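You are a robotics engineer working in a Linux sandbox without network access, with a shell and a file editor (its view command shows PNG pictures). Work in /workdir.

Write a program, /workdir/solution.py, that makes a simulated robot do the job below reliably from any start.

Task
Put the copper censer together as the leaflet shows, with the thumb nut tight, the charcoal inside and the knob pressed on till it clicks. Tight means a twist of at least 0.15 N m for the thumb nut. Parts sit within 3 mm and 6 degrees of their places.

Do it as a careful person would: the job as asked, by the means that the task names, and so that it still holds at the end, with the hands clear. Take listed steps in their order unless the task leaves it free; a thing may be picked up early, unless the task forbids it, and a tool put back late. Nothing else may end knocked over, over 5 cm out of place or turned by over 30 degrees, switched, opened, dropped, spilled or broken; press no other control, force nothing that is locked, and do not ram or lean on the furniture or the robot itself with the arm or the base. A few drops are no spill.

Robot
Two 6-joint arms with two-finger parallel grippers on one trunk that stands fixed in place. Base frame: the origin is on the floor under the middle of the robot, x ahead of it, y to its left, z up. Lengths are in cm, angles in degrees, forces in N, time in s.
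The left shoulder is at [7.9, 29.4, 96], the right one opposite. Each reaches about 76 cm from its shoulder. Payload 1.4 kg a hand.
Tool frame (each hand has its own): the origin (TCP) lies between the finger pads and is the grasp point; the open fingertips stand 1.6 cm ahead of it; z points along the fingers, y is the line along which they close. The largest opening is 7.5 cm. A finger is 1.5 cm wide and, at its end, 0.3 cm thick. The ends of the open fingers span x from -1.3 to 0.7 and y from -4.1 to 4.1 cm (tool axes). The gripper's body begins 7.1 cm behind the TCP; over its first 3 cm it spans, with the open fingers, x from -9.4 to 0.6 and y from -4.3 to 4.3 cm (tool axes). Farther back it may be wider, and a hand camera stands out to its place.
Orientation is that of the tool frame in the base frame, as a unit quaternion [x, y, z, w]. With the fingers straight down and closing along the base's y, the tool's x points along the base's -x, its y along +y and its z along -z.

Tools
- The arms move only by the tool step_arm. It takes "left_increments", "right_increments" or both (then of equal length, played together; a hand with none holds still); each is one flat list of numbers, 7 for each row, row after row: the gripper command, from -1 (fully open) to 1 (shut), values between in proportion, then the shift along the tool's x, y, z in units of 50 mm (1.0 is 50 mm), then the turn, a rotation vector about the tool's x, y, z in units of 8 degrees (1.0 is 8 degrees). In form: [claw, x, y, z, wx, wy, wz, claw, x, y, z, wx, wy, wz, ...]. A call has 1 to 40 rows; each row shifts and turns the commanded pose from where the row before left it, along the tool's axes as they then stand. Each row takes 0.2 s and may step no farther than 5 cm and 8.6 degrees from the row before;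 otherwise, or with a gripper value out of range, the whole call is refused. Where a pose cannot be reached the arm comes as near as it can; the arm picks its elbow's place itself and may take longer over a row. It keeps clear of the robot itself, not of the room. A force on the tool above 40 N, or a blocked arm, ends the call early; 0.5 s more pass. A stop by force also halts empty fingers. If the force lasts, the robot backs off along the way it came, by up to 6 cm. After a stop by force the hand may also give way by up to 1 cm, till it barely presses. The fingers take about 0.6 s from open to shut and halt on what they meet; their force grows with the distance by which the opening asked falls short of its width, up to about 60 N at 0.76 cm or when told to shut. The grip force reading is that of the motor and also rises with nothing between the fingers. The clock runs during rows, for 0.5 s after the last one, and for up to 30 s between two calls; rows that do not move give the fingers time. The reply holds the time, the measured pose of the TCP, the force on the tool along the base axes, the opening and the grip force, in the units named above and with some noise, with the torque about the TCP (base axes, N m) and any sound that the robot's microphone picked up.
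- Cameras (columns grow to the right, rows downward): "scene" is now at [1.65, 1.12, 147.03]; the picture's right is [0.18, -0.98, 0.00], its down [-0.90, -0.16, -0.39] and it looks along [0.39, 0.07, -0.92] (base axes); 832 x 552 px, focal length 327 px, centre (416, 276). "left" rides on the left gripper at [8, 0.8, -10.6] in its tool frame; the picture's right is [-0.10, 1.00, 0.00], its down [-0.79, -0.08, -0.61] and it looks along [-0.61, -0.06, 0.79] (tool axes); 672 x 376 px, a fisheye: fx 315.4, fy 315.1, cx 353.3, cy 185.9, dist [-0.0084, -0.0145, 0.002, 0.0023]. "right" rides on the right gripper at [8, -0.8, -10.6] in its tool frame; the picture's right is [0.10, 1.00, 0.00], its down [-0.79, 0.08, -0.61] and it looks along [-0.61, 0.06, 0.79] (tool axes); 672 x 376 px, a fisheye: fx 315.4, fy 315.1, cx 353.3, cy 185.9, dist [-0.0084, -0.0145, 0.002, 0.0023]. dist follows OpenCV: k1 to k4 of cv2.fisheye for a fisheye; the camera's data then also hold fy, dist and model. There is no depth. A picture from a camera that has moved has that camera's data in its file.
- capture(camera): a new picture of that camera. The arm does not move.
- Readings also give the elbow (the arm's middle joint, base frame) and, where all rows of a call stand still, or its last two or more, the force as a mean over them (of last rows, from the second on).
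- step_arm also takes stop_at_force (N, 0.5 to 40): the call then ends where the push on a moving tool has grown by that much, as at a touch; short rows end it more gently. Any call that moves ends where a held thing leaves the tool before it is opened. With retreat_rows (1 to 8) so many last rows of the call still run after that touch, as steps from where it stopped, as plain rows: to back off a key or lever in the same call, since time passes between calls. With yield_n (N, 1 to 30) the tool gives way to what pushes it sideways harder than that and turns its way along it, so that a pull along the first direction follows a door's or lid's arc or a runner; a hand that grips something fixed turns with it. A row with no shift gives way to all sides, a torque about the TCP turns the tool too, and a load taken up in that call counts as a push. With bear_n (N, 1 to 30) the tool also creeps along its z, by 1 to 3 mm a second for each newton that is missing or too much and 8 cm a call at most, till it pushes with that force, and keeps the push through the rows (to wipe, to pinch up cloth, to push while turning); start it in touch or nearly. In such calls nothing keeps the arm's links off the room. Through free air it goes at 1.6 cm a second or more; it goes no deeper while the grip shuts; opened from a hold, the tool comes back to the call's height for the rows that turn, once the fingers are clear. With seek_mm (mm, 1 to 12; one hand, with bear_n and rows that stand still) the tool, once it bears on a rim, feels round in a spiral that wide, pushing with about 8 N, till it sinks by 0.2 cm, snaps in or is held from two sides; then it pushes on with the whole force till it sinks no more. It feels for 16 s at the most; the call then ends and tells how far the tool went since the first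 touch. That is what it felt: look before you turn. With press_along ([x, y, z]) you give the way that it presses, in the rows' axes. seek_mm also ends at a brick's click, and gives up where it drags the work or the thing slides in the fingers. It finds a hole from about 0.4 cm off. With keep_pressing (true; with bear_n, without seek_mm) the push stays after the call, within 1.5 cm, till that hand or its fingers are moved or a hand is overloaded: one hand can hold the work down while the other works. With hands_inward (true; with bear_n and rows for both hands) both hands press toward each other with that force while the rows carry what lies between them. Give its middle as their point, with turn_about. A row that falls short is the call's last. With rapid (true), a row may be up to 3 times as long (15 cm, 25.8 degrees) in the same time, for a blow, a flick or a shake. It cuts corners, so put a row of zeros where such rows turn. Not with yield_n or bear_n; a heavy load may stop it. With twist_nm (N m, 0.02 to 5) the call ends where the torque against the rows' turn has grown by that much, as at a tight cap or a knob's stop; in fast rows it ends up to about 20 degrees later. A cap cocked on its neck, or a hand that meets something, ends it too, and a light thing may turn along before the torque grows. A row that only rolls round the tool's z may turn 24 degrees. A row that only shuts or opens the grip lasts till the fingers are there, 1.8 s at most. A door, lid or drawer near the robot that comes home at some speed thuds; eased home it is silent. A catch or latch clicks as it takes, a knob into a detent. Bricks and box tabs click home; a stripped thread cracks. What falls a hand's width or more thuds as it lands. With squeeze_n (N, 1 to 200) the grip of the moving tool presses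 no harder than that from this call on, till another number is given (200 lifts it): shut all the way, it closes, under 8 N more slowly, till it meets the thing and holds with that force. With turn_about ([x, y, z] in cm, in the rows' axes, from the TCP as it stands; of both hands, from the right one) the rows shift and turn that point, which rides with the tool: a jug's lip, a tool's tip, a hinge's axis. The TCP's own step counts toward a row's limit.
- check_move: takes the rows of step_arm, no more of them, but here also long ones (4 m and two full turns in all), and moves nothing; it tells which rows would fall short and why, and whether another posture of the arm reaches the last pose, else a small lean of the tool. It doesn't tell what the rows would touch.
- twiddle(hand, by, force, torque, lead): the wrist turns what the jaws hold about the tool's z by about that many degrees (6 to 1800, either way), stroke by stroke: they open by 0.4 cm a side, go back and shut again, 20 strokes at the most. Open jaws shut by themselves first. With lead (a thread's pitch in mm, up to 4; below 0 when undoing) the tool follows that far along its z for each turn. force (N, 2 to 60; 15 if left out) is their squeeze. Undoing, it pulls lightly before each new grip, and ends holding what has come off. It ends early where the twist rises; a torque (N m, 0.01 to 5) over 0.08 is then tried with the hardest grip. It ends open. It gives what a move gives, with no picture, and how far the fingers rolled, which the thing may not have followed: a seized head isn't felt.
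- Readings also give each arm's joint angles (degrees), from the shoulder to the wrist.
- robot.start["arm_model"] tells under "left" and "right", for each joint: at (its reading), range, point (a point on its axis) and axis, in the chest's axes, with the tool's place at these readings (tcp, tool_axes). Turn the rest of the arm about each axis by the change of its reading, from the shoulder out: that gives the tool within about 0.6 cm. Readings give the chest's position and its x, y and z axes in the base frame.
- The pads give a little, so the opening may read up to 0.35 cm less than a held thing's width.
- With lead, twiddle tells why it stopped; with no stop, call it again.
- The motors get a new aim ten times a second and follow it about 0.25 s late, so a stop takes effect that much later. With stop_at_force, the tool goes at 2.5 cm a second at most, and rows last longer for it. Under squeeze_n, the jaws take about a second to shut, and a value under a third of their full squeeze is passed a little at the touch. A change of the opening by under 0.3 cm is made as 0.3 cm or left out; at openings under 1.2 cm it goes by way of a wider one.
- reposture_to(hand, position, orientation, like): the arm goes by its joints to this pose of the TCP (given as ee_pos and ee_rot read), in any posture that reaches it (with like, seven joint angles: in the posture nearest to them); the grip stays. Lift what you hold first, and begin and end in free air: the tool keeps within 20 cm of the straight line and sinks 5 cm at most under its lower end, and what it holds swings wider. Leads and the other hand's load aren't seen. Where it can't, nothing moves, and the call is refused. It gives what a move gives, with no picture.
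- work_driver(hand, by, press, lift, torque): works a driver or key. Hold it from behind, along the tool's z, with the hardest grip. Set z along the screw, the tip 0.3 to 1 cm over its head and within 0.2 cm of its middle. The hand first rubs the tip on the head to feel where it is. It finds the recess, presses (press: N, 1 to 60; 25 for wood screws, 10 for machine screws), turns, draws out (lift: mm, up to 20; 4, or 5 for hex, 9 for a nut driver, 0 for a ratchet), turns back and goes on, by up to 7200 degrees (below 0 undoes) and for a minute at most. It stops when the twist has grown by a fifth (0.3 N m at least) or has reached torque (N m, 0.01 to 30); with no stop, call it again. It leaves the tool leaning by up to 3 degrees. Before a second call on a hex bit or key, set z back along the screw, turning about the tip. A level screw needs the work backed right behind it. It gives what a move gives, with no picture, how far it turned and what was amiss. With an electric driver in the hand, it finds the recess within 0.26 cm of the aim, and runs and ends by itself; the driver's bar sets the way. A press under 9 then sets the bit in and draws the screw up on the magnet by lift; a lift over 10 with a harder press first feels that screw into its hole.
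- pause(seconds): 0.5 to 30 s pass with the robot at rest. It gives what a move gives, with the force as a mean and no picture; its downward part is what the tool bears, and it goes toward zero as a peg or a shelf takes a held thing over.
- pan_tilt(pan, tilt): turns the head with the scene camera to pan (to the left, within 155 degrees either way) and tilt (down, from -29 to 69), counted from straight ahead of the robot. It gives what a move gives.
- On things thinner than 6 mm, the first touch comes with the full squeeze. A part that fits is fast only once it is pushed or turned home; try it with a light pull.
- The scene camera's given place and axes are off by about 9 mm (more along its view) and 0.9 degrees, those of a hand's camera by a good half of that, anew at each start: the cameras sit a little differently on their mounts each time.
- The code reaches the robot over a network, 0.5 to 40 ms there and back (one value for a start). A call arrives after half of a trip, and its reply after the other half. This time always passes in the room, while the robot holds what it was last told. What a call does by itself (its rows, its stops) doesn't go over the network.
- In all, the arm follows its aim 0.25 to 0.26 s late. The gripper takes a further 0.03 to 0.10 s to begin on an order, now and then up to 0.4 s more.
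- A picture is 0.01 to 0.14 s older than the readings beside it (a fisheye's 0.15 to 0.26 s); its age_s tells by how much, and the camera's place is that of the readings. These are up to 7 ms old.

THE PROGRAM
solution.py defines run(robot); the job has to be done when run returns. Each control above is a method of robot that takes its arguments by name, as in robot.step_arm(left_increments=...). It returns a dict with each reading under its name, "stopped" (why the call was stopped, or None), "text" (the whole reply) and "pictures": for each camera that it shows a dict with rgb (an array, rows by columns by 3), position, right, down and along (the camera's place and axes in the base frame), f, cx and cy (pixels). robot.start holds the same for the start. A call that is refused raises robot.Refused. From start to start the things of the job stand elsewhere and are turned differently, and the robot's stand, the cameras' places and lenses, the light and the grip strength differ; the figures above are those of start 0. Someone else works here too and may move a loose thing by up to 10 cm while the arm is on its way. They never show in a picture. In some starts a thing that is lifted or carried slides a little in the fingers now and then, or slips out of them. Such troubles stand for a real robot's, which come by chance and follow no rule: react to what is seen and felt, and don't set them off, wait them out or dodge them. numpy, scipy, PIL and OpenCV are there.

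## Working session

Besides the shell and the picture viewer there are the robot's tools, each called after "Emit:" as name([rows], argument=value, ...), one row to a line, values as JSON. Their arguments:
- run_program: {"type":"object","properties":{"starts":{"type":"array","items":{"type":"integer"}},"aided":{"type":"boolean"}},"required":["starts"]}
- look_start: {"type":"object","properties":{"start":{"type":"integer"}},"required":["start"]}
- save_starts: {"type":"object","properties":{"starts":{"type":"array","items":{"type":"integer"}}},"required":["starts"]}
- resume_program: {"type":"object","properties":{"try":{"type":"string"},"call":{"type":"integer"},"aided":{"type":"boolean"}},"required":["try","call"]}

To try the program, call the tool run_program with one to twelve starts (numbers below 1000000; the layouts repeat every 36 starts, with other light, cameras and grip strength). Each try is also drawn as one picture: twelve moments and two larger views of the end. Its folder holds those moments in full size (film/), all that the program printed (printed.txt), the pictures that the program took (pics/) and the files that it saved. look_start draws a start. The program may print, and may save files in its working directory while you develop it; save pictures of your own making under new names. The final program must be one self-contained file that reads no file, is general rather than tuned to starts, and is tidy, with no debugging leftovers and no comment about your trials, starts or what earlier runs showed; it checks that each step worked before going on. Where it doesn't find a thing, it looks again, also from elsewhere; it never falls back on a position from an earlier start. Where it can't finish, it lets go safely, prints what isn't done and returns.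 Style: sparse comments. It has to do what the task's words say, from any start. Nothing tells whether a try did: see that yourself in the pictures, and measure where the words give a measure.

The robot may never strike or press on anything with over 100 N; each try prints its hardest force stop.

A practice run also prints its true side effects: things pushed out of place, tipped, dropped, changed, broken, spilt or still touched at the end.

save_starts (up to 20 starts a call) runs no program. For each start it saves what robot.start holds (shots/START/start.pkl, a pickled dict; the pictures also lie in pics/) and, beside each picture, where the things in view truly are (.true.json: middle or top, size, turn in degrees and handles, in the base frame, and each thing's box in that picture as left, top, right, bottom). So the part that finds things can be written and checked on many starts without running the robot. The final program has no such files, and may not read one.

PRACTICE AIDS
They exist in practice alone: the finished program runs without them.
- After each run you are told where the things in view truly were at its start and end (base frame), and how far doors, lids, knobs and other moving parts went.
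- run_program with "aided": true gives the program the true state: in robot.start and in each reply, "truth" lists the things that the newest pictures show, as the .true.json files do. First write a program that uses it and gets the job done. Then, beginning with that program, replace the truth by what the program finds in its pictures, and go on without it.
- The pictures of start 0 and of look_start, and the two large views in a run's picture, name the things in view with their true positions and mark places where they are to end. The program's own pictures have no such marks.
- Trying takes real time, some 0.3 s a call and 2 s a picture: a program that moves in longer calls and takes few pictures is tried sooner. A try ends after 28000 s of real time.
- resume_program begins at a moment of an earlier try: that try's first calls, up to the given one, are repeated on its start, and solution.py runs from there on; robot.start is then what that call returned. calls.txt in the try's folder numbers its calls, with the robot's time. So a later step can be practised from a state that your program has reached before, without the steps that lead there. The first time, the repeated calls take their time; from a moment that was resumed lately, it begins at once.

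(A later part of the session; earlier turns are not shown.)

```bash
cd /workdir; cat dev/hands.py dev/right.py
```

```text
def require(missing):
    if missing:
        raise Trouble('cannot find the ' + ', the '.join(NAMES[part.name] for part in missing))


class Handler(Planner):
    """Takes parts up and puts them down."""

    def find(self, cam, groups):
        """Search a picture for lost groups of parts; gives those that it does not show."""
        for group in groups:
            base = group[0]
            fallen = self.bounds is not None and base.name in LIES
            poses = lies(base) if fallen else [(0, 0)]
            ways = [group] if base.fitted else [[resting(base.shape, base.at, *pose)] for pose in poses]
            finds = [(*find_on_table(cam, way, self.standing(), self.bounds and self.bounds[2]), way) for way in ways]
            _, at, way = max(finds, key=lambda find: find[0])
            if at is not None:
                shift = at - way[0].at
                for part, body in zip(group, way):
                    part.at, part.up, part.doubt = body.at + shift, body.up, 2.0 if self.bounds is None else 1.0
                    part.lost, part.missed, part.fallen = False, False, fallen
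                dbg('found', base.name, round(_, 2), at, round(base.tilt()), (base.middle() - TRUTH[base.name]['centre'])[:2] if base.name in TRUTH else '')
        return [group for group in groups if group[0].lost]

    def landed(self, cam, part):
        """Tell whether a part that was on its way to the censer shows in its place there."""
        if not part.route or self.parts['foot'].lost:
            return False
        stack, top = self.groups()[0], Body(part.shape, self.seat(part.name))
        without, topped = (search(cam, bodies, 1.2)[0] or 0 for bodies in (stack, stack + [top]))
        dbg('   landed', part.name, without, topped)
        return topped > without + 0.025

    def survey(self):
        """Park both arms and find the parts in the scene picture; the hands look for what that does not show.

        Gives the parts that are not to be found."""
        for arm in self.arms:
            self.park(arm)
        cam = self.scene()
        for group in self.groups():
            score = search(cam, group, 1.2, [part for part in self.standing() if part not in group])[0]
            dbg('   still', group[0].name, score)
            for part in group:
                part.lost = group[0].missed or (score is not None and score < 0.4)
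        lost = [part for part in self.parts.values() if part.lost and all(arm.load is not part for arm in self.arms)]
        for part in lost:
            if self.landed(cam, part):
                self.leave(part)
        groups = self.find(cam, grouped([part for part in lost if part.lost]))
        if groups:
            groups = self.find(self.scene(50), groups)
        if self.bounds is None and self.standing():
            self.bounds = find_bounds(cam, self.standing())
        for aside in (14, 30, 0) if self.bounds else ():
            for arm in self.arms:
                if groups and not arm.load:
                    self.overlook(arm, aside)
                    groups = self.find(arm.view, groups)
        return [group[0] for group in groups]

    def overlook(self, arm, aside):
        """Look over the table with a hand's camera."""
        middle = np.array([self.bounds[0] + 15, np.mean(self.bounds[1]), TABLE])
        top = max(part.top() for part in self.parts.values())
        p = np.array([min(middle[0] - 8, 40), middle[1] * 0.5 + arm.side * aside, max(TABLE + 19, top + 8)])
        self.travel(arm, p, attitude(arm.heading(middle), 16))
        self.look(arm)

    def get_bearings(self):
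        """Find the parts, then look with each hand's camera, which also shows how far the scene camera is off."""
        require(self.survey())
        sighted = {part: part.at.copy() for part in self.standing() if part.doubt > 1}
        for arm in self.arms:
            self.overlook(arm, 9)
        shift = np.median([part.at - at for part, at in sighted.items()] or [np.zeros(3)], 0)
        front, span, leaflet = self.bounds
        self.bounds = (front + shift[0], np.add(span, shift[1]), np.add(leaflet, shift[[0, 1, 1]]))
        self.scene_shift = self.scene_shift + shift
        dbg('bounds', self.bounds, shift)

    def park(self, arm):
        p = np.array([20.0, arm.side * 50, 100])
        if np.linalg.norm(arm.p - p) > 5:
            if self.bounds is None:
                arm.follow(arm.sweep(arm.ik(p, attitude(arm.heading(p), 15))))
            else:
                self.travel(arm, p, attitude(arm.heading(p), 15), 4.0)

    def within_reach(self, arm, p, R):
        """The pose, leaning further out where the arm would not reach it otherwise."""
        out, across, _ = attitude(arm.heading(p), 0).T * [[-1], [1], [1]]
        more = max(least_lean(arm, p) - np.degrees(np.arcsin(R[:, 2] @ out)), 0)
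        if arm.ik(p, R, arm.q, spare=1) is not None:
            return p, R
        for extra in np.arange(more, more + 25, 4):
            if arm.ik(p, turn(-np.radians(extra) * across) @ R, spare=1) is not None:
                return p, turn(-np.radians(extra) * across) @ R
        return p, R

    def travel(self, arm, p, R, step=2.5):
        """Go to a pose by the lowest way that is clear."""
        for other in self.arms:
            if other is not arm and np.linalg.norm(p[:2] - [20, arm.side * 50]) > 5:
                self.park(other)
        balls = hand_balls(max(arm.width, FULL_OPEN * (1 - arm.claw) / 2), arm.hold)
        (p, R), best = self.within_reach(arm, p, R), None
        for z in np.arange(min(arm.p[2], p[2]), max(TABLE + 33, p[2] + 1), 2.0):
            start, end = (np.r_[at[:2], max(z, at[2])] for at in (arm.p, p))
            rise = arm.way(*self.within_reach(arm, start, arm.R), 2.0) if start[2] > arm.p[2] + 0.1 else [arm.q]
            over = arm.ik(*self.within_reach(arm, end, R))
            if rise is None or over is None:
                continue
            across = arm.sweep(over, step, rise[-1])
            sink = arm.way(p, R, 1.5, over) if end[2] > p[2] + 0.1 else []
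            if sink is None:
                continue
            ps, Rs = (np.array(v) for v in zip(*map(arm.fk, arm.sweep(over, 1.0, rise[-1]))))
            gaps = np.minimum(room(ps, Rs, balls, self.standing(), self.bounds[2]),
                              (ps[:, 2:] + Rs[:, 2] @ balls[:, :3].T - balls[:, 3]).min(1) - TABLE)
            margin = np.min(gaps - np.clip(0.6 + 0.3 * np.linalg.norm(ps - p, axis=1), 0, 2.5))
            if not best or margin > best[0]:
                best = (margin, rise + across + sink)
            if margin > 0:
                break
        if not best or best[0] < -2.5:
            raise Trouble(f'the {arm.name} arm has no clear way to {np.round(p)}')
        dbg('travel', arm.name, p, 'z', z, 'margin', round(best[0], 1), len(best[1]))
        arm.follow(best[1])
        dbg('   at', arm.p - p, np.degrees(turn_of(arm.R @ R.T)), 'sag', arm.sag)

    def rise(self, arm, z):
        p, R = self.within_reach(arm, np.r_[arm.p[:2], z], arm.R)
        for _ in range(5):
            arm.go(p, R, step=1.0)
            dbg('   lift', arm.p - p, arm.sag)
            if arm.p[2] > z - 0.7:
                break

    def sight(self, arm, part, ignored=None):
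        if part not in self.look(arm, part, ignored):
            next(group for group in self.groups() if part in group)[0].missed = True
            raise Trouble(f'the {NAMES[part.name]} is not where it was')
        if not part.fitted:
            self.check_table()

    def check_table(self):
        for part in self.standing():
            if part.missed:
                raise Trouble(f'the {NAMES[part.name]} is not where it was')

    def grasp(self, part, route):
        arm, grip = route.arm, grip_of(part.name, route.side)

        def pose(above):
            p, R = taking_pose(part, route.yaw, route.lean, route.side)
            return p + above * unit(UP - R[2, 1] * R[:, 1]), R

        dbg('PICK', part.name, route[2:], arm.name)
        p, R = pose(0)
        clear = part.top() - (p + R @ PAD)[2] + 0.8
        arm.claw = 1 - 2 * (grip.width + 1.2 if part.at[2] > TABLE + 5 else grip.opening) / FULL_OPEN
        self.travel(arm, *pose(clear + 3.5))
        self.sight(arm, part)
        for _ in range(4):
            if not part.fallen and arm.ik(*pose(0), spare=2.3) is None:
                route = route._replace(lean=route.lean + 1.5)
                dbg('   leaning', route.lean)
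        arm.go(*self.within_reach(arm, *pose(clear + 0.5 + max(abs(R[2, 0]) - 0.45, 0) * 3)), step=0.9)
        self.sight(arm, part)
        arm.go(*pose(0.1), step=0.7)
        self.sight(arm, part)
        p, R = pose(0)
        dbg('   miss', arm.p - p)
        if np.linalg.norm((arm.p - p)[:2]) > 0.7:
            arm.go(p, R, step=0.5)
        arm.place(PAD, p + R @ PAD, 0.15, 0.22)
        dbg('   miss', arm.p - p)
        if np.linalg.norm(arm.spot(PAD) - p - R @ PAD) > 0.75:
            raise Trouble(f'the fingers do not get round the {NAMES[part.name]}')
        arm.grip(0, grip.squeeze, 6)
        dbg('   width', arm.width, 'moved', arm.p - p)
        if abs(arm.width - grip.width) > 0.3:
            raise Trouble(f'the fingers missed the {NAMES[part.name]}')
        part.lost, part.fitted = True, part.name == 'foot'
        arm.load, arm.hold, arm.route = part, part.moved(arm.R.T, -arm.R.T @ arm.p), route
        arm.hold_seen = False
        arm.bear(grip.weight)
        if not route.side:
            arm.hold.at[1] -= arm.hold.point(grip.height)[1]

    def pick(self, part, route):
        arm = route.arm
        self.grasp(part, route)
        self.rise(arm, arm.p[2] + 2.0)
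        meant = arm.hold.middle()
        self.look(arm)
        if np.linalg.norm(arm.hold.middle() - meant) > 1.1:
            raise Trouble(f'the {NAMES[part.name]} is badly held')

    def holding_pose(self, arm, at, yaw):
        """The tool's pose that has the held part at `at`: upright, or tipped as its route says."""
        Q = tipping(yaw, arm.route.tilt)
        R = Q @ attitude(yaw, arm.route.lean, -RIM_SLOPE * arm.route.side)
        askew = np.cross(R @ arm.hold.up, Q @ UP)
        R = turn(askew / max(np.linalg.norm(askew) / 0.06, 1) if arm.route.tilt else askew) @ R
        return at - R @ arm.hold.at, R

    def let_go(self, arm, gap):
        """Let the support take the weight, then open by `gap` on either side."""
        part = arm.load
        arm.bear(0)
        arm.press(PAD, 0)
        part.at[:2], part.doubt, part.lost = arm.held().at[:2], 0.5, False
        arm.load = arm.hold = None
        arm.grip(min(arm.width + 2 * gap, FULL_OPEN), rows=4)

    def withdraw(self, arm, part):
        """Rise from a part; at first by the shoulder alone, so that the fingers do not stray sideways."""
        top = max(other.top() for other in self.standing()
                  if np.linalg.norm((other.at - part.at)[:2]) < 1)
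        arm.dip(PAD, min(arm.spot(PAD)[2] + 1.6, part.top() + 1.0))
        self.rise(arm, max(top + 3.2, arm.p[2] + 1.0))

    def lower(self, arm, at, yaw, step=0.6, pushes=4):
        """Lower the held part till it rests at `at`; gives how far it stays above that."""
        arm.go(*self.holding_pose(arm, at - UP * 0.15, yaw), step=step, free=False)
        for _ in range(pushes):
            dbg('   lower', arm.held().at - at)
            if arm.held().at[2] < at[2] + 0.05:
                break
            arm.push(-0.4 * UP)
        return arm.held().at[2] - at[2]

    def shift_part(self, part, route):
        self.pick(part, route)
        self.put_down(route.arm, route.end, route.end_yaw)

    def put_down(self, arm, spot, yaw):
        part = arm.load
        goal = resting(part.shape, spot, yaw, arm.route.tilt)
        self.travel(arm, *self.holding_pose(arm, goal.at + UP * 2.0, yaw))
        self.look(arm)
        self.lower(arm, goal.at, yaw)
        self.look(arm)
        part.at, part.up, part.fallen = goal.at, goal.up, part.fallen or arm.route.tilt != 0
        self.let_go(arm, 0.6)
        self.withdraw(arm, part)
        if not part.fallen:
            self.sight(arm, part)

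    def put_aside(self, arm):
        place = self.free_place(arm, arm.load, [arm.route.lean + arm.route.tilt], arm.route.side)
        if not place:
            raise Trouble(f'there is no room for the {NAMES[arm.load.name]}')
        self.put_down(arm, *place)


# The range of the hand's lean near the table; the tilts at which a part can be put down, with cost and tolerance.
LEANS = (-38, 46)
STAGES = {0: (0, 15), 90: (100, 6), 180: (200, 6)}
BOSS_STAGES = {98: (100, 9), 180: (200, 6)}


def best_stage(lean, stages):
    """For a grasp at this lean to a part's axis: the cost and the tilt of the best way to put the part down."""
    options = [(np.inf, 0)]
    for rest, (cost, tolerance) in stages.items():
        for off in range(-tolerance, tolerance + 1, 3):
            options += [(cost + 25 * (off / tolerance) ** 2 + 0.01 * (lean + tilt - 4) ** 2, tilt)
                        for tilt in (off + rest, off - rest) if LEANS[0] <= lean + tilt <= LEANS[1]]
    return min(options)


def fit_lies(cam, part, others):
    """Fit each way in which the part can rest to a picture; gives scores and bodies, the best first."""
    fits = []
    for yaw, tilt in lies(part):
        body = resting(part.shape, part.middle(), yaw, tilt)
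        score, shift = search(cam, [body], 3.5, others, (0.93, 1.0, 1.07))
        if score and score > 0.25:
            body = resting(part.shape, on_level(cam, body.middle() + shift, body.middle()[2]), yaw, tilt)
            seen, share = fit_body(cam, body, others, (0.5, 0.5, 0.3), (1, 1, 15), (12, 10, 8, 6, 4, 3, 2, 2))
            score = share * (1 + 0.3 * inner_edges(cam, seen) + 0.03 * seen.up[:2] @ part.up[:2])
            place = on_level(cam, seen.middle(), body.middle()[2])
            fits.append((score, resting(part.shape, place, seen.heading(), tilt)))
    return sorted(fits, key=lambda fit: -fit[0])


class Righter(Handler):
    """Stands fallen parts up again. The hand leans too little for more than a quarter turn at a time."""

    def inspect(self, part):
        """Look from near by how a fallen part lies."""
        arm = min(self.arms, key=lambda arm: np.linalg.norm(part.at[:2] - arm.base)
                  - 15 * (np.linalg.norm(arm.p - part.at) < 12))
        twists = np.roll([0, 25, -25], self.retries // 2)
        ways = [attitude(arm.heading(part.at) + twist, 16) for twist in twists]
        back, over = max(part.shape.radius - 3, 0), np.r_[part.middle()[:2], part.top()]
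        poses = [self.within_reach(arm, over + UP * up + back * R[:, 0], R) for up in (5, 8, 12, 18) for R in ways]
        clear = [pose for pose in poses if room(*pose, hand_balls(FULL_OPEN), self.standing(), self.bounds[2]) > 1.5]
        arm.claw = -1.0
        self.travel(arm, *(clear or poses[::-1])[0])
        self.look(arm, ignored=part)
        fits = fit_lies(arm.view, part, self.others(part))
        dbg('   LIES', part.name, ' '.join(f'{s:.2f}:{b.tilt():.0f}/{b.heading():.0f}' for s, b in fits[:5]), TRUTH.get(part.name, {}).get('tilt'))
        if not fits or fits[0][0] < 0.4:
            part.missed = True
            raise Trouble(f'the {NAMES[part.name]} is not where it was')
        part.at, part.up, part.doubt, part.missed = fits[0][1].at, fits[0][1].up, 0.5, False

    def turning_grasps(self, part, others):
        """The clear grasps of a tipped part, each with its cost and with the tilt at which it is to be put down."""
        holds, grasps = [(0, lean, STAGES) for lean in range(-178, 180, 4)], []
        if part.name == 'bowl':
            holds = [(0, lean, BOSS_STAGES) for _, lean, _ in holds if abs(lean) > 135]
            holds += [(side, lean, STAGES) for side in (1, -1) for lean in range(10, 41, 6)]
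        for side, lean, stages in holds:
            (cost, tilt), balls = best_stage(lean, stages), hand_balls(grip_of(part.name, side).opening)
            for yaw in range(0, 360, 15):
                p, R = taking_pose(part, yaw, lean, side)
                pitch, bank = np.degrees(np.arcsin(-R[2, :2].clip(-1, 1)))
                if R[2, 2] < -0.6 and LEANS[0] - 0.5 < pitch < LEANS[1] + 0.5 and abs(bank) < (40 if side else 16):
                    gap = room(p + UP * [[0], [5]], R, balls, others, self.bounds[2]).min()
                    if gap > 0.3:
                        strain = 0.01 * (pitch - 4) ** 2 + (0.02 if side else 0.1) * bank ** 2 + 20 * max(1.5 - gap, 0)
                        grasps.append((cost + strain, lean, side, yaw, tilt))
        return grasps

    def turning_route(self, part):
        """The move that brings a tipped part nearest to upright, or at least to where it can be turned; or None."""
        ways = [part]
        if part.name in REVERSIBLE:
            ways.append(Part(part.name, part.point(part.shape.height)))
            ways[1].up = -part.up
        grasps = [(*grasp, way.at, way.up) for way in ways for grasp in self.turning_grasps(way, self.others(part))]
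        grasps, places, now = sorted(grasps, key=lambda grasp: grasp[0]), {}, part.tilt()
        for thinking_ahead in (True, False):
            for cost, lean, side, yaw, tilt, part.at, part.up in grasps:
                leans = (lean + tilt,)
                if thinking_ahead and abs(tilt) > 45:
                    leans = (lean + tilt, 20 * np.sign(tilt)) if part.name == 'bowl' and abs(tilt) < 135 else LEANS
                elif not thinking_ahead and abs(tilt) > now - 45:
                    continue
                for arm in sorted(self.arms, key=lambda arm: np.linalg.norm(part.at[:2] - arm.base)):
                    if places.get((arm, leans, side), True) and arm.reaches(*taking_pose(part, yaw, lean, side), 4.0):
                        place = places[arm, leans, side] = self.free_place(arm, part, leans, side)
                        if place:
                            return Route(cost, arm, lean, side, yaw, place[1], place[0], tilt)
        return None

    def set_upright(self, part):
        for _ in range(6):
            self.inspect(part)
            if part.tilt() < 1:
                part.fallen = False
                return
            route = self.turning_route(part)
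            if not route:
                break
            self.shift_part(part, route)
        raise Trouble(f'the {NAMES[part.name]} has fallen over and cannot be stood up')
```

```bash
cd /workdir; cp -r dev dev_ctx11; cat dev/motion.py
```

```text
from collections import namedtuple

import numpy as np
import cv2
from scipy.spatial.transform import Rotation

TABLE, FULL_OPEN = 74.0, 7.5
UP = np.array([0.0, 0.0, 1.0])

# The joints that move, the play that friction leaves in each, and how far each gives under a load.
MOVING = [0, 1, 3, 4, 5, 6]
PLAY = np.array([0.45, 0.038, 0.037, 0.95, 0.85, 0.85])
GIVE = np.array([0, 0.009, 0.005, 0.02, 0.03, 0.03])


def turn(v):
    return cv2.Rodrigues(np.asarray(v, float))[0]


def turn_of(R):
    return Rotation.from_matrix(R).as_rotvec()


def unit(v):
    return v / np.linalg.norm(v, axis=-1, keepdims=True)


def eased(rows):
    """Shares of a move, one for each row, slow at both ends."""
    n = int(1.4 * rows) + 1
    u = np.arange(1, n + 1) / n
    return 0.25 * u + 0.75 * u * u * (3 - 2 * u)


def attitude(yaw, lean, bank=0.0):
    """Fingers down, then leaning by `lean` degrees toward the heading `yaw`."""
    R = Rotation.from_euler('ZXY', [yaw, bank, -lean], degrees=True).as_matrix()
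    return R @ np.diag([-1.0, 1.0, -1.0])


def tipping(yaw, tilt):
    """The turn that tips a thing as a hand leans."""
    return attitude(yaw, tilt) @ attitude(yaw, 0).T


class Trouble(Exception):
    pass


# A fit that breaks down on a poor picture is treated like any other trouble.
SETBACKS = (Trouble, ValueError, cv2.error)


class Arm:
    """One arm. Poses are true ones, as far as its camera tells; moves make up for the play in each joint."""

    def __init__(self, link, name):
        self.link, self.name = link, name
        model = link.state['arm_model'][name]
        chest = np.array(link.state['chest position'], float)
        self.zero = np.array(model['at'])[MOVING]
        self.limits = np.array(model['range'])[MOVING]
        self.points = np.array(model['point'])[MOVING] + chest
        self.axes = unit(np.array(model['axis'])[MOVING])
        self.tcp = np.array(model['tcp']) + chest
        self.tool = Rotation.from_matrix(np.array(model['tool_axes']).T).as_matrix()
        self.base = self.points[0, :2]
        self.side = 1 if self.base[1] > 0 else -1
        self.claw = -1.0
        self.shift, self.twist = np.zeros(3), np.zeros(3)
        self.sag, self.stiffness, self.weight = np.zeros(6), np.ones(6), 0.0
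        self.doubt = np.diag(np.r_[[0.5] * 3, [0.05] * 3] ** 2)
        self.load = self.hold = self.hold_seen = self.route = self.mount = self.grey = self.view = None
        self.read()
        self.aim, self.seen_from = self.q.copy(), self.p

    def chain(self, q):
        """The tool's pose as the motors tell it, with each joint's axis and a point on that."""
        R, t, axes, points = np.eye(3), np.zeros(3), [], []
        for a, p, d in zip(self.axes, self.points, np.radians(q - self.zero)):
            axes.append(R @ a)
            points.append(R @ p + t)
            Q = turn(a * d)
            t, R = t + R @ (p - Q @ p), R @ Q
        return R @ self.tcp + t, R @ self.tool, np.array(axes), np.array(points)

    def jacobian(self, q):
        p, R, axes, points = self.chain(q)
        return p + self.shift, turn(self.twist @ axes[3:]) @ R, np.vstack([np.cross(axes, p - points).T, axes.T])

    def fk(self, q):
        p, R, axes, _ = self.chain(q)
        return p + self.shift, turn(self.twist @ axes[3:]) @ R

    def ik(self, p, R, q=None, spare=0.0):
        """Joint angles for a pose, or None where it is out of reach."""
        q = np.array([-self.side * self.heading(p), 25, 90, 55, 90, 0] if q is None else q, float)
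        weight = np.array([1, 1, 1, 20, 20, 20.0])
        low, high = self.limits[:, 0] + 2 + spare, self.limits[:, 1] - 2 - spare
        low[1:3] = -21 + spare, 24 + 6 * spare
        for _ in range(25):
            p0, R0, J = self.jacobian(q)
            e, J = np.r_[p - p0, turn_of(R @ R0.T)] * weight, J * weight[:, None]
            if np.abs(e).max() < 2e-3:
                return q
            d = np.degrees(np.linalg.solve(J.T @ J + 0.05 * np.eye(6), J.T @ e))
            q = np.clip(q + d * min(1, 25 / np.abs(d).max()), low, high)
        return None

    def reaches(self, p, R, rise):
        q = self.ik(p, R, spare=2)
        return q is not None and self.ik(p + UP * rise, R, q, spare=1) is not None

    def heading(self, p):
        return np.degrees(np.arctan2(p[1] - self.base[1], p[0] - self.base[0]))

    def read(self):
        """Take the readings; the TCP's and the elbow's places refine the rounded joint angles."""
        s, n = self.link.state, self.name
        q = np.array(s[n + '_joint angles'])[MOVING]
        p, R, axes, points = self.chain(q)
        elbow = np.zeros((3, 6))
        elbow[:, :2] = np.cross(axes[:2], points[2] - points[:2]).T
        read = Rotation.from_quat(s[n + '_ee_rot']).as_matrix()
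        A = np.vstack([np.cross(axes, p - points).T / 0.01, axes.T / 7e-4, elbow / 0.015, np.eye(6) / 5e-4])
        b = np.r_[(s[n + '_ee_pos'] - p) / 0.01, turn_of(read @ R.T) / 7e-4,
                  (s[n + '_elbow'] - points[2]) / 0.015, np.zeros(6)]
        self.q = q + np.degrees(np.linalg.lstsq(A, b, rcond=None)[0])
        self.p, self.R = self.fk(self.q)
        self.width = s[n + '_gripper_width']

    def correct(self, shift, twist):
        self.shift = self.shift + shift
        self.twist = self.twist + np.linalg.solve(self.chain(self.q)[2][3:].T, twist)
        self.p, self.R = self.fk(self.q)

    def spot(self, point):
        """Where a point that is given in tool axes stands."""
        return self.p + self.R @ point

    def held(self):
        return self.hold.moved(self.R, self.p)

    def play(self, aims, **options):
        """Send a list of joint aims as rows."""
        for i in range(0, len(aims), 40):
            rows, (p0, R0) = [], self.chain(self.aim)[:2]
            for q in aims[i:i + 40]:
                p, R = self.chain(q)[:2]
                rows += [self.claw, *(R0.T @ (p - p0) / 5), *(np.degrees(turn_of(R0.T @ R)) / 8)]
                p0, R0 = p, R
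            options[self.name + '_increments'] = [float(v) for v in rows]
            reply = self.link.call('step_arm', **options)
            stopped, short = reply['stopped'], any('out of reach' in key for key in reply)
            self.aim = self.q.copy() if stopped else self.q + self.sag if short else q
            self.check_load('left the tool' in (stopped or ''))
            if stopped or short:
                raise Trouble(stopped or f'the {self.name} arm fell short of its aim')

    def check_load(self, lost=False):
        if self.load and (lost or self.width < 0.5 * GRIPS[self.load.name].width):
            self.load.at[:2] = self.held().at[:2]
            name, self.load, self.hold = self.load.name, None, None
            self.bear(0)
            raise Trouble(f'the {NAMES[name]} slipped out of the fingers')

    def bear(self, weight):
        self.sag = self.sag + GIVE * self.jacobian(self.q)[2][2] * (weight - self.weight)
        self.weight = weight

    def usual_play(self, q):
        """Each joint's play; at the shoulder and the elbow it grows with the load that they bear."""
        p, _, _, points = self.chain(q)
        play = PLAY.copy()
        play[1:3] *= np.maximum(np.linalg.norm((p - points[1:3])[:, :2], axis=1), 18) * (1 + self.weight / 30)
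        return play

    def follow(self, path, free=True, force=0.0):
        """Run through a joint path, leading each joint by its play in the way that it goes; press down with `force`."""
        start, begun, path = self.q.copy(), self.p, np.array(path)
        idle = np.abs(path - start).max(0) < 0.15
        lead = self.aim - start - self.sag + GIVE * self.jacobian(start)[2][2] * force
        anchor, aims = start.copy(), []
        for q in path:
            going, play = np.abs(q - anchor) > 0.06, self.usual_play(q) * self.stiffness
            wanted = np.where(going, np.sign(q - anchor) * play, np.clip(lead, -play, play))
            lead = lead + np.clip(wanted * ~idle - lead, -2.5, 2.5)
            anchor = np.where(going, q, anchor)
            aims.append(np.where(idle, start, q) + self.sag + lead - GIVE * self.jacobian(q)[2][2] * force)
        self.play(self.in_steps(aims + aims[-1:]))
        if free:
            late = path[-1] - (path[-4] if len(path) > 3 else start)
            driven = ~idle & (np.abs(late) > 0.15) & (np.sign(late) == np.sign(lead))
            off = self.aim - self.q - self.sag
            slid = idle & (np.abs(self.q - start) > 0.3)
            miss = np.where(driven, path[-1] - self.q, off - np.clip(off, -1.3 * play, 1.3 * play) * ~slid)
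            share = np.where(driven, np.clip(np.linalg.norm(self.p - begun) / 15, 0.2, 0.7), 0.7)
            self.sag = self.sag + (0.7 + share) / 2 * miss
            self.stiffness = np.clip(self.stiffness * (1 + np.sign(lead) * (0.7 - share) / 2 * miss / play), 0.6, 1.5)

    def in_steps(self, aims):
        out, last = [], self.aim
        for q in aims:
            (p0, R0), (p1, R1) = self.fk(last), self.fk(q)
            n = int(max(np.linalg.norm(p1 - p0) / 4.5, np.degrees(np.linalg.norm(turn_of(R0.T @ R1))) / 8)) + 1
            out += [last + (q - last) * (k + 1) / n for k in range(n)]
            last = q
        return out

    def line(self, p, R, step, q=None):
        """Joint path along a straight line, eased at both ends; None where part of it is out of reach."""
        q = self.q if q is None else q
        p0, R0 = self.fk(q)
        w = turn_of(R @ R0.T)
        path = []
        for u in eased(max(np.linalg.norm(p - p0) / step, np.degrees(np.linalg.norm(w)) / (2.0 + step))):
            q = self.ik(p0 + u * (p - p0), turn(u * w) @ R0, q)
            if q is None:
                return None
            path.append(q)
        return path

    def sweep(self, goal, step=3.0, q=None):
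        """Joint path straight in the joints."""
        q = self.q if q is None else q
        rows = max(np.linalg.norm(self.fk(goal)[0] - self.fk(q)[0]) / step, np.abs(goal - q).max() / (2.0 + step))
        return [q + u * (goal - q) for u in eased(rows)]

    def way(self, p, R, step, q=None):
        """A straight line where the arm can follow one, else a sweep; None where the pose is out of reach."""
        goal = self.ik(p, R)
        return self.line(p, R, step, q) or (None if goal is None else self.sweep(goal, step, q))

    def orbit(self, centre, roll, p, R, rise=0.0, step=8):
        """Joint path that turns the pose (p, R) about an upright axis till the hand's roll is about `roll`."""
        path, q, angle = [], self.q, self.roll() - roll
        off, askew = self.p - p, turn_of(self.R @ R.T)
        for u in eased(abs(angle) / step):
            Q, fade = turn(np.radians(angle) * u * UP), max(1 - 2 * u, 0)
            q = self.ik(centre + Q @ (p + fade * off - centre) + UP * rise * u, Q @ turn(fade * askew) @ R, q)
            if q is None:
                break
            path.append(q)
        if not path:
            raise Trouble(f'the {self.name} arm has no room to turn')
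        return path

    def roll(self):
        """The last joint's angle, clockwise as the hand looks."""
        return self.q[5] * np.sign(self.axes[5] @ self.tool[:, 2])

    def yaw(self):
        return np.degrees(np.arctan2(-self.R[0, 1], self.R[1, 1]))

    def go(self, p, R, step=1.5, free=True):
        path = self.way(p, R, step)
        if path is None:
            raise Trouble(f'the {self.name} arm cannot reach {np.round(p, 1)}')
        self.follow(path, free)

    def turns_to(self, point, goal):
        """The turns of the shoulder and the wrist alone that bring a point of the tool (tool axes) to `goal`."""
        q = self.q.copy()
        for _ in range(4):
            p, R, J = self.jacobian(q)
            J = J[:3] + np.cross(J[3:].T, R @ point).T
            q[[1, 3, 4]] += np.degrees(np.linalg.solve(J[:, [1, 3, 4]], goal - p - R @ point))
        return q - self.q

    def nudge(self, point, goal, within=0.05, tries=6):
        """Set the wrist so that the shoulder alone will lower a point to `goal`. A run-up makes joints stop truly."""
        for _ in range(tries):
            need = self.turns_to(point, goal) * [0, 0, 0, 1, 1, 0]
            need *= np.abs(need) > np.degrees(within / 24)
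            if not need.any():
                return
            back = np.where(np.abs(need) < 1.5, need - 2.0 * (need != 0), 0)
            rows = int(np.abs(need - back).max() / 0.7) + 1
            self.follow([self.q + back * u for u in (0.5, 1, 1) if back.any()]
                        + [self.q + back + (need - back) * min(k / rows, 1) for k in range(1, rows + 2)])
            dbg('      nudge', need[3:5], '->', self.turns_to(point, goal)[3:5], 'stiff', self.stiffness[3:5])

    def dip(self, point, z, force=4.0, free=False):
        """Take a point to the level z by the shoulder alone, on an arc that the other joints' play cannot spoil."""
        way = np.sign(self.spot(point)[2] - z)
        for first in (True, False, False, False, False):
            lever = -self.jacobian(self.q)[2][2, 1]
            left = way * np.degrees((self.spot(point)[2] - z) / lever)
            beyond = way * (self.aim - self.q - self.sag)[1] - self.usual_play(self.q)[1] * self.stiffness[1]
            spare = force * lever * GIVE[1] - beyond
            if left < 0.2 or spare < 0.15:
                break
            if first:
                rows = int(left / 0.45) + 2
                self.follow([self.q + way * left * (k + 1) / rows * np.eye(6)[1] for k in range(rows)], free)
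            else:
                self.play([self.aim + way * min(left + 0.2, spare, 0.7) * np.eye(6)[1]] * 2)
            dbg('      dip', (self.p + self.R @ point)[2] - z, 'aim-q', (self.aim - self.q)[1], 'sag', self.sag[1], 'play', self.usual_play(self.q)[1] * self.stiffness[1])

    def place(self, point, goal, within, level):
        """Bring a point to `goal` in free air, to `within` sideways and to `level` in height."""
        for _ in range(6):
            miss = self.spot(point) - goal
            if abs(miss[2]) > level:
                self.nudge(point, goal, 2 * within, 1)
                self.dip(point, goal[2], free=True)
            elif np.linalg.norm(miss[:2]) > within:
                self.nudge(point, goal + UP * miss[2], 0.7 * within, 2)

    def stir(self, small, large, turns=2):
        """Lead the wrist round a spiral from `small` to `large` degrees, and back to where it began."""
        u = np.arange(1, 6 * turns + 1) / (6 * turns)
        angle = 2 * np.pi * (turns * u + large)
        aims = np.tile(self.aim, (len(u) + 2, 1))
        aims[:-2, 3:5] += (small + (large - small) * u[:, None]) * np.c_[np.cos(angle), np.sin(angle)]
        self.play(list(aims))

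    def push(self, way, rows=2):
        """Move the aim by `way`, whatever the arm does: it gives way, so this sets how hard it presses."""
        step = np.degrees(np.linalg.solve(self.jacobian(self.q)[2], np.r_[way, 0, 0, 0]))
        self.play([self.aim + step * (k + 1) / rows for k in range(rows)])

    def press(self, point, force):
        """Push straight down with a point of the tool: each joint's aim leads by what its share of the force needs."""
        _, R, J = self.jacobian(self.q)
        lever = -(J[:3] + np.cross(J[3:].T, R @ point).T)[2]
        load = GIVE * lever * force
        goal = self.q + self.sag + load + np.clip(load, -self.usual_play(self.q), self.usual_play(self.q))
        self.play([self.aim + u * (goal - self.aim) for u in eased(max(np.abs(goal - self.aim).max(), 2))])

    def rest(self):
        """Wait till the arm has stopped creeping."""
        for _ in range(4):
            before = self.p
            self.link.call('pause', seconds=0.5)
            self.check_load()
            if np.linalg.norm(self.p - before) < 0.06:
                break

    def grip(self, width, squeeze=200, rows=2):
        self.claw = float(np.clip(1 - 2 * width / FULL_OPEN, -1, 1))
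        self.play([self.aim] * rows, squeeze_n=squeeze)


class Link:
    """The robot, with its newest readings."""

    def __init__(self, robot):
        self.robot, self.state, self.arms, self.heard = robot, robot.start, [], ''
        self.arms = [Arm(self, 'left'), Arm(self, 'right')]

    def call(self, control, **arguments):
        try:
            reply = getattr(self.robot, control)(**arguments)
        except self.robot.Refused as refusal:
            raise Trouble(f'{control} was refused: {refusal}') from refusal
        self.heard += str(reply.get('heard', ''))
        if 'left_ee_pos' in reply:
            self.state = reply
            for arm in self.arms:
                arm.read()
        return reply
```

```bash
cd /workdir; cat dev/plan.py; cat dev/x8.py dev/x3.py; cat dev/ed.py
```

```text
Grip = namedtuple('Grip', 'height opening squeeze width weight lean most_lean release')
GRIPS = {'foot': Grip(5.2, 3.5, 60, 0.55, 8, 15, 45, 0.6),
         'stem': Grip(3.3, 5.0, 60, 2.7, 0.2, 15, 28, 0.6),
         'dish': Grip(0.9, 7.5, 40, 5.55, 0.5, 15, 28, 0.6),
         'bowl': Grip(4.0, 2.6, 60, 0.45, 1.5, 15, 28, 0.6),
         'nut': Grip(1.1, 4.8, 50, 2.6, 0.5, 10, 18, 0.7),
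         'pan': Grip(2.6, 7.2, 20, 4.9, 0.8, 15, 28, 0.45),
         'disc': Grip(1.3, 5.4, 10, 3.2, 0.1, 15, 22, 0.4),
         'lid': Grip(4.9, 4.0, 50, 1.6, 1.5, 15, 28, 0.6),
         'knob': Grip(1.3, 4.6, 60, 2.35, 0.1, 10, 20, 0.6)}
BOSS = Grip(0.3, 5.6, 60, 3.25, 1.5, 15, 28, 0.6)
PAD, TIP, FAR_TIP = np.array([[0.0, 0.0, 1.0], [0.7, 0.0, 1.6], [-0.2, 0.0, 1.6]])
RIM, RIM_SLOPE, NUT_REACH = 4.5, 11, 49.5

# Balls (x, y, z, radius; tool axes) that enclose a finger and the rest of the hand.
FINGER_BALLS = np.array([[0.3, 0.15, 1.3, 0.35], [0.2, 0.25, 0.2, 0.5], [-1.0, 0.25, 0.0, 0.45], [0.0, 0.5, -1.5, 0.8],
                         [-2.3, 0.5, -1.5, 0.7], [-0.4, 0.9, -3.5, 1.2], [-4.0, 0.9, -3.5, 1.1], [-0.8, 1.4, -6.0, 1.6],
                         [-4.0, 1.4, -6.0, 1.6], [-6.5, 1.4, -6.0, 1.5]])
BODY_BALLS = np.array([[x, y, -8.7, 1.7] for x in (-1.0, -4.4, -7.8) for y in (-2.8, 0, 2.8)]
                      + [[8.8, 0, -11.6, 3.2], [4.0, 0, -11.5, 2.0], [-4.3, 0, -13.5, 4.0], [-4.3, 0, -20, 4.5]])


def grip_of(name, side):
    """The bowl is pinched by its rim, on the left or right side; upside down, it is taken by the boss under it."""
    return BOSS if name == 'bowl' and not side else GRIPS[name]


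def grasp_pose(name, at, yaw, lean, side):
    """The tool's pose to hold a part that stands at `at`."""
    R = attitude(yaw, lean, -RIM_SLOPE * side)
    return at + UP * grip_of(name, side).height + side * RIM * attitude(yaw, 0)[:, 1] - R @ PAD, R


def taking_pose(part, yaw, lean, side):
    """The same for a part as it lies, with the angles in its own axes and the fingertips clear of the table."""
    p, R = (part.axes() @ v for v in grasp_pose(part.name, np.zeros(3), yaw, lean, side))
    tip = part.at[2] + p[2] + min(TIP @ R[2], FAR_TIP @ R[2]) - abs(R[2, 1]) * grip_of(part.name, side).opening / 2
    return part.at + p + UP * max(TABLE + 0.1 - tip, 0), R


def least_lean(arm, p):
    """How far the tool has to lean for the arm to reach these points with ease."""
    lean = np.radians(np.arange(0, 61))
    out = np.linalg.norm(p[..., :2] - arm.base, axis=-1)[..., None] + 4.3 * np.cos(lean) - 24.1 * np.sin(lean) - 2
    up = p[..., 2:] + 24.1 * np.cos(lean) + 4.3 * np.sin(lean) - 96
    return (np.hypot(out, up) > 48.6).sum(-1)


def hand_balls(width, hold=None):
    finger = FINGER_BALLS + [0, width / 2, 0, 0]
    balls = [finger, finger * [1, -1, 1, 1], BODY_BALLS]
    if hold is not None:
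        circle = ring(12) @ hold.axes().T * hold.shape.radius
        circles = [hold.at + circle / 2, hold.at + circle] + [hold.point(hold.shape.height) + circle] * hold.shape.solid
        balls += [np.c_[points, np.full(12, 0.1)] for points in circles]
    return np.vstack(balls)


def posts(bodies):
    """Upright cylinders (x, y, radius, top) that enclose the bodies."""
    out = []
    for body in bodies:
        x, y, z = body.middle()
        radius = body.shape.radius + body.spare + np.linalg.norm((body.at - [x, y, z])[:2]) / 2
        out += [[x, y, radius, body.top()]] if body.shape.solid else \
            [[x, y, radius, body.at[2] + SEATS['stem']], [x, y, 0.3 + body.spare, body.top()]]
    return np.array(out).reshape(-1, 4)


def room(p, R, balls, bodies, leaflet):
    """The hand's least gap to the bodies, the leaflet, the robot's shelf and the table, for one or many poses."""
    c = p[..., None, :] + balls[:, :3] @ np.swapaxes(R, -1, -2)
    gaps = [np.where((c[..., 1] > leaflet[1]) & (c[..., 1] < leaflet[2]),
                     0.92 * (leaflet[0] - c[..., 0]) + 0.39 * (c[..., 2] - TABLE), 99),
            np.hypot(np.maximum(c[..., 0] - 16, 0), np.maximum(np.abs(c[..., 2] - 87) - 4, 0)),
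            np.where(balls[:, 2] < -7, c[..., 2] - TABLE + np.sign(balls[:, 0]), 99)]
    for x, y, radius, top in posts(bodies):
        aside, above = np.hypot(c[..., 0] - x, c[..., 1] - y) - radius, c[..., 2] - top
        gaps.append(np.where((aside > 0) & (above > 0), np.hypot(aside, above), np.maximum(aside, above)))
    return (np.min(gaps, 0) - balls[:, 3]).min(-1)


Route = namedtuple('Route', 'cost arm lean side yaw end_yaw end tilt', defaults=[0])
EXTRA_MOVE, HOPELESS = 25, 1000


class Planner(Bench):
    """Chooses the arm, the grasp and the places on the table."""

    def best_yaw(self, arm, name, at, leans, side, bodies, rise):
        """The cheapest clear heading for holding a part at `at` and up to `rise` above: (cost, yaw), or None."""
        if least_lean(arm, grasp_pose(name, at + UP * rise, arm.heading(at), leans[0], side)[0]) > max(*leans, 0) + 2:
            return None
        options, balls = [], hand_balls(grip_of(name, side).opening)
        for twist in (0, 12, -12, 25, -25, 40, -40, 60, -60, 85, -85)[7 * (min(leans) < -10):]:
            poses = [grasp_pose(name, at, arm.heading(at) + twist, lean, side) for lean in leans]
            gap = min(room(p + UP * [[0], [5]], R, balls, bodies, self.bounds[2]).min() for p, R in poses)
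            if gap > 0.3:
                options.append((0.3 * abs(twist) + 20 * max(1.5 - gap, 0), twist, poses))
            if gap > 1.5 and min(leans) >= 0:
                break
        for cost, twist, poses in sorted(options, key=lambda option: option[0]):
            if all(arm.reaches(p, R, rise) for p, R in poses):
                return cost, arm.heading(at) + twist
        return None

    def route(self, part, start, end, bodies):
        """The best way for one hand to take a part from `start` to `end`, on the table or on the censer; or None."""
        grip, best, on_censer = GRIPS[part.name], None, end[2] > TABLE + 1
        most = grip.most_lean + self.leeway if on_censer else 47 + self.leeway // 2
        rise = max(ROD - SEATS[part.name], 0) + 1.5 if on_censer else 2.0
        reach = NUT_REACH + self.leeway / 10 if part.name == 'nut' and on_censer else np.inf
        arms = [arm for arm in self.arms if np.linalg.norm(end[:2] - arm.base) <= reach]
        for lean in [*range(grip.lean, most, 4), most]:
            cost = lean + 0.08 * max(lean - 23, 0) ** 2
            for arm in arms:
                for side in (1, -1) if part.name == 'bowl' else (0,):
                    if best and best.cost < cost:
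                        return best
                    first = self.best_yaw(arm, part.name, start, [lean], side, bodies, 2.0)
                    last = first and self.best_yaw(arm, part.name, end, [lean], side,
                                                   [body for body in bodies if not (on_censer and body.fitted)], rise)
                    if last and (not best or cost + first[0] + 2 * last[0] < best.cost):
                        best = Route(cost + first[0] + 2 * last[0], arm, lean, side, first[1], last[1], end)
        return best

    def spots(self, part, bodies):
        """Places on the table for a part, and their gaps to each of the bodies."""
        front, (low, high), leaflet = self.bounds
        radius = part.shape.radius
        xs, ys = np.arange(max(front + radius + 1.5, 30), 64, 1.0), np.arange(low + radius, high - radius, 1.0)
        spots = np.stack(np.meshgrid(xs, ys, [TABLE]), -1).reshape(-1, 3)
        spots = spots[spots[:, 0] + radius + 3 < leaflet[0]]
        needs = [radius + body.shape.radius + body.spare * (not body.fitted) for body in bodies]
        gaps = [np.linalg.norm((spots - body.at)[:, :2], axis=1) - need for body, need in zip(bodies, needs)]
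        return spots, np.array(gaps).reshape(len(bodies), len(spots))

    def free_place(self, arm, part, leans, side):
        """The roomiest place where the hand can hold the part at each of these leans, with its heading; or None."""
        others, raised = self.others(part), RIM * (grip_of(part.name, side) is BOSS)
        spots, gaps = self.spots(part, others)
        cost = 3 * np.maximum(least_lean(arm, spots + UP * 9) - max(min(leans), 0), 0) - np.minimum(gaps.min(0), 9)
        cost += 0.1 * np.abs(np.linalg.norm(spots[:, :2] - arm.base, axis=1) - 41)
        cost += 0.05 * np.linalg.norm(spots - part.at, axis=1)
        cost[gaps.min(0) < 1.5] = np.inf
        for _ in range(40):
            if np.isinf(cost.min(initial=np.inf)):
                break
            spot = spots[cost.argmin()]
            way = self.best_yaw(arm, part.name, spot + UP * raised, leans, side, others, 2.0)
            if way:
                return spot, way[1]
            cost[np.linalg.norm(spots - spot, axis=1) < 2.5] = np.inf
        return None

    def staging(self, part, site, now, then):
        """A route to a place from where one hand can take the part on to the censer, costed with that; or None."""
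        grip, seat, best = GRIPS[part.name], site + UP * SEATS[part.name], None
        spots, gaps = self.spots(part, now + then)
        leans, taking, giving = (np.array([least_lean(arm, at + UP * (grip.height + 4)) for arm in self.arms])
                                 for at in (spots, part.at[None], seat[None]))
        onward, gap = np.maximum(leans, giving).min(0), gaps.min(0)
        cost = np.maximum(np.maximum(leans, taking).min(0), grip.lean) + np.maximum(onward, grip.lean)
        cost = cost + 4 * np.maximum(6 - gap, 0) + 2 * np.maximum(16 - np.linalg.norm(spots - site, axis=1), 0)
        cost += 0.1 * np.linalg.norm(spots - part.at, axis=1)
        cost[(gap < 1.8) | (onward > grip.most_lean + self.leeway)] = np.inf
        for _ in range(15):
            if cost.min(initial=np.inf) > (best.cost - EXTRA_MOVE - 8 if best else HOPELESS):
                break
            k = cost.argmin()
            last = self.route(part, spots[k], seat, then)
            first = last and self.route(part, part.at, spots[k], now)
            total = first and first.cost + last.cost + 4 * max(6 - gap[k], 0) + EXTRA_MOVE
            if first and (not best or total < best.cost):
                best = first._replace(cost=total)
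            cost[np.linalg.norm(spots - spots[k], axis=1) < 3] = np.inf
        return best

    def next_move(self, part, site, bodies):
        """The route straight to the censer, or to a better place first; None if there is neither."""
        direct = self.route(part, part.at, site + UP * SEATS[part.name], bodies)
        if direct and direct.cost < 75:
            return direct
        return min(filter(None, [direct, self.staging(part, site, bodies, bodies)]), key=lambda r: r.cost, default=None)

    def unblocking_move(self, part, site):
        """A loose part that keeps this one from the censer, with the route that takes it away; or None."""
        for other in sorted(self.others(part), key=lambda other: np.linalg.norm(other.at - part.at)):
            rest = [body for body in self.others(part) if body is not other]
            route = not other.fitted and self.next_move(part, site, rest)
            if route:
                kept_clear = [Part(part.name, np.r_[at[:2], TABLE], spare=3) for at in (part.at, route.end)]
                away = self.staging(other, site, self.others(other), self.others(other) + kept_clear)
                if away:
                    return other, away
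        return None

    def at_turn(self, part, site):
        """What will stand on the table when it is this part's turn; the censer with room to spare."""
        earlier = list(SEATS)[:list(SEATS).index(part.name)]
        stack = [Part(name, site + UP * SEATS[name], fitted=True, spare=1.2) for name in earlier]
        return stack + [other for other in self.others(part) if other.name not in earlier]

    def clearing_moves(self, site):
        """The moves that bring the foot to the site and leave no part barred by the growing censer, with their cost."""
        foot, cost, moves = self.parts['foot'], 0, []
        before = {part: part.at for part in self.standing()}
        loose = [part for part in self.standing() if not part.fitted]
        barring = [part for part in loose
                   if np.linalg.norm(part.at - site) < foot.shape.radius + part.shape.radius + 1.2]
        for part in barring + [foot] + [part for part in loose if part not in barring]:
            then = self.at_turn(part, site)
            if part is foot:
                if np.linalg.norm(site - foot.at) < 1:
                    continue
                route = self.route(foot, foot.at, site, self.others(foot))
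                cost += EXTRA_MOVE
            else:
                route = part not in barring and self.next_move(part, site, then)
                if route:
                    cost += route.cost
                    continue
                route = self.staging(part, site, self.others(part), then)
            cost += route.cost if route else HOPELESS * (1 + (part is foot or part in barring))
            if route:
                moves.append((part, route))
                part.at = route.end
        for part, at in before.items():
            part.at = at
        return cost, moves

    def choose_site(self):
        """Where to build, well in from the table's edge: the likeliest places are each thought through to the end."""
        foot = self.parts['foot']
        spots, gaps = self.spots(foot, self.others(foot))
        spots, gaps = np.vstack([foot.at, spots]), np.c_[np.full(len(gaps), 9), gaps]
        far = np.array([np.linalg.norm(spots[:, :2] - arm.base, axis=1) for arm in self.arms])
        strain = 4 * np.maximum(36 - far.min(0), 0) + 5 * np.maximum(far.min(0) - 44, 0)
        strain += 2.5 * np.maximum(self.bounds[0] + 12 - spots[:, 0], 0)
        strain[far.min(0) > NUT_REACH - 1.5] += HOPELESS
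        crowding = (40 * (gaps < 1.2) + 1.5 * np.clip(4 - gaps, 0, 3)).sum(0)
        promise = strain + 2 * np.clip(far.max(0) - 46, 0, 20) + crowding
        promise[0] = strain[0] - 100
        best = (np.inf, foot.at)
        for _ in range(14):
            k = promise.argmin()
            best = min(best, (strain[k] + self.clearing_moves(spots[k])[0], spots[k]), key=lambda b: b[0])
            promise[np.linalg.norm(spots - spots[k], axis=1) < 3] = np.inf
        return best[1]

# practice harness: let parts fall over the censer to exercise the recovery
_hover = Builder.hover
TODO = []
def hover(self, arm, base, z, yaw):
    _hover(self, arm, base, z, yaw)
    n = arm.load.name
    if n in TODO:
        TODO.remove(n)
        dbg('DROP', n, tell(n, 'foot'))
        part = arm.load; part.at[:2] = arm.held().at[:2]
        arm.load = arm.hold = None; arm.bear(0)
        arm.grip(min(arm.width + 0.8, 7.5), rows=4)
        self.link.call('pause', seconds=2.0)
        self.link.call('capture', camera=arm.name)
        dbg('DROPPED', n, tell(n, 'foot'))
        raise Trouble(f'the {n} slipped out (test)')
Builder.hover = hover
_run = run
def run(robot):
    rng = np.random.default_rng(int(abs(sum(robot.start['left_ee_pos'])) * 1000))
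    names = list(SEATS)[1:]
    TODO.extend(names[rng.integers(0, 5):]); dbg('TODO', TODO)
    try: _run(robot)
    finally: savelog()

_run = run
def run(robot):
    try: _run(robot)
    finally: savelog()
def sub(f,a,b):
    f='/workdir/dev/'+f+'.py'; s=open(f).read(); assert s.count(a)==1,(f,s.count(a),a); open(f,'w').write(s.replace(a,b))
def between(f,a,b,new):
    f='/workdir/dev/'+f+'.py'; s=open(f).read(); assert s.count(a)==1,(f,a); i=s.index(a); j=s.index(b,i+1) if b else len(s); open(f,'w').write(s[:i]+new+s[j:])
```

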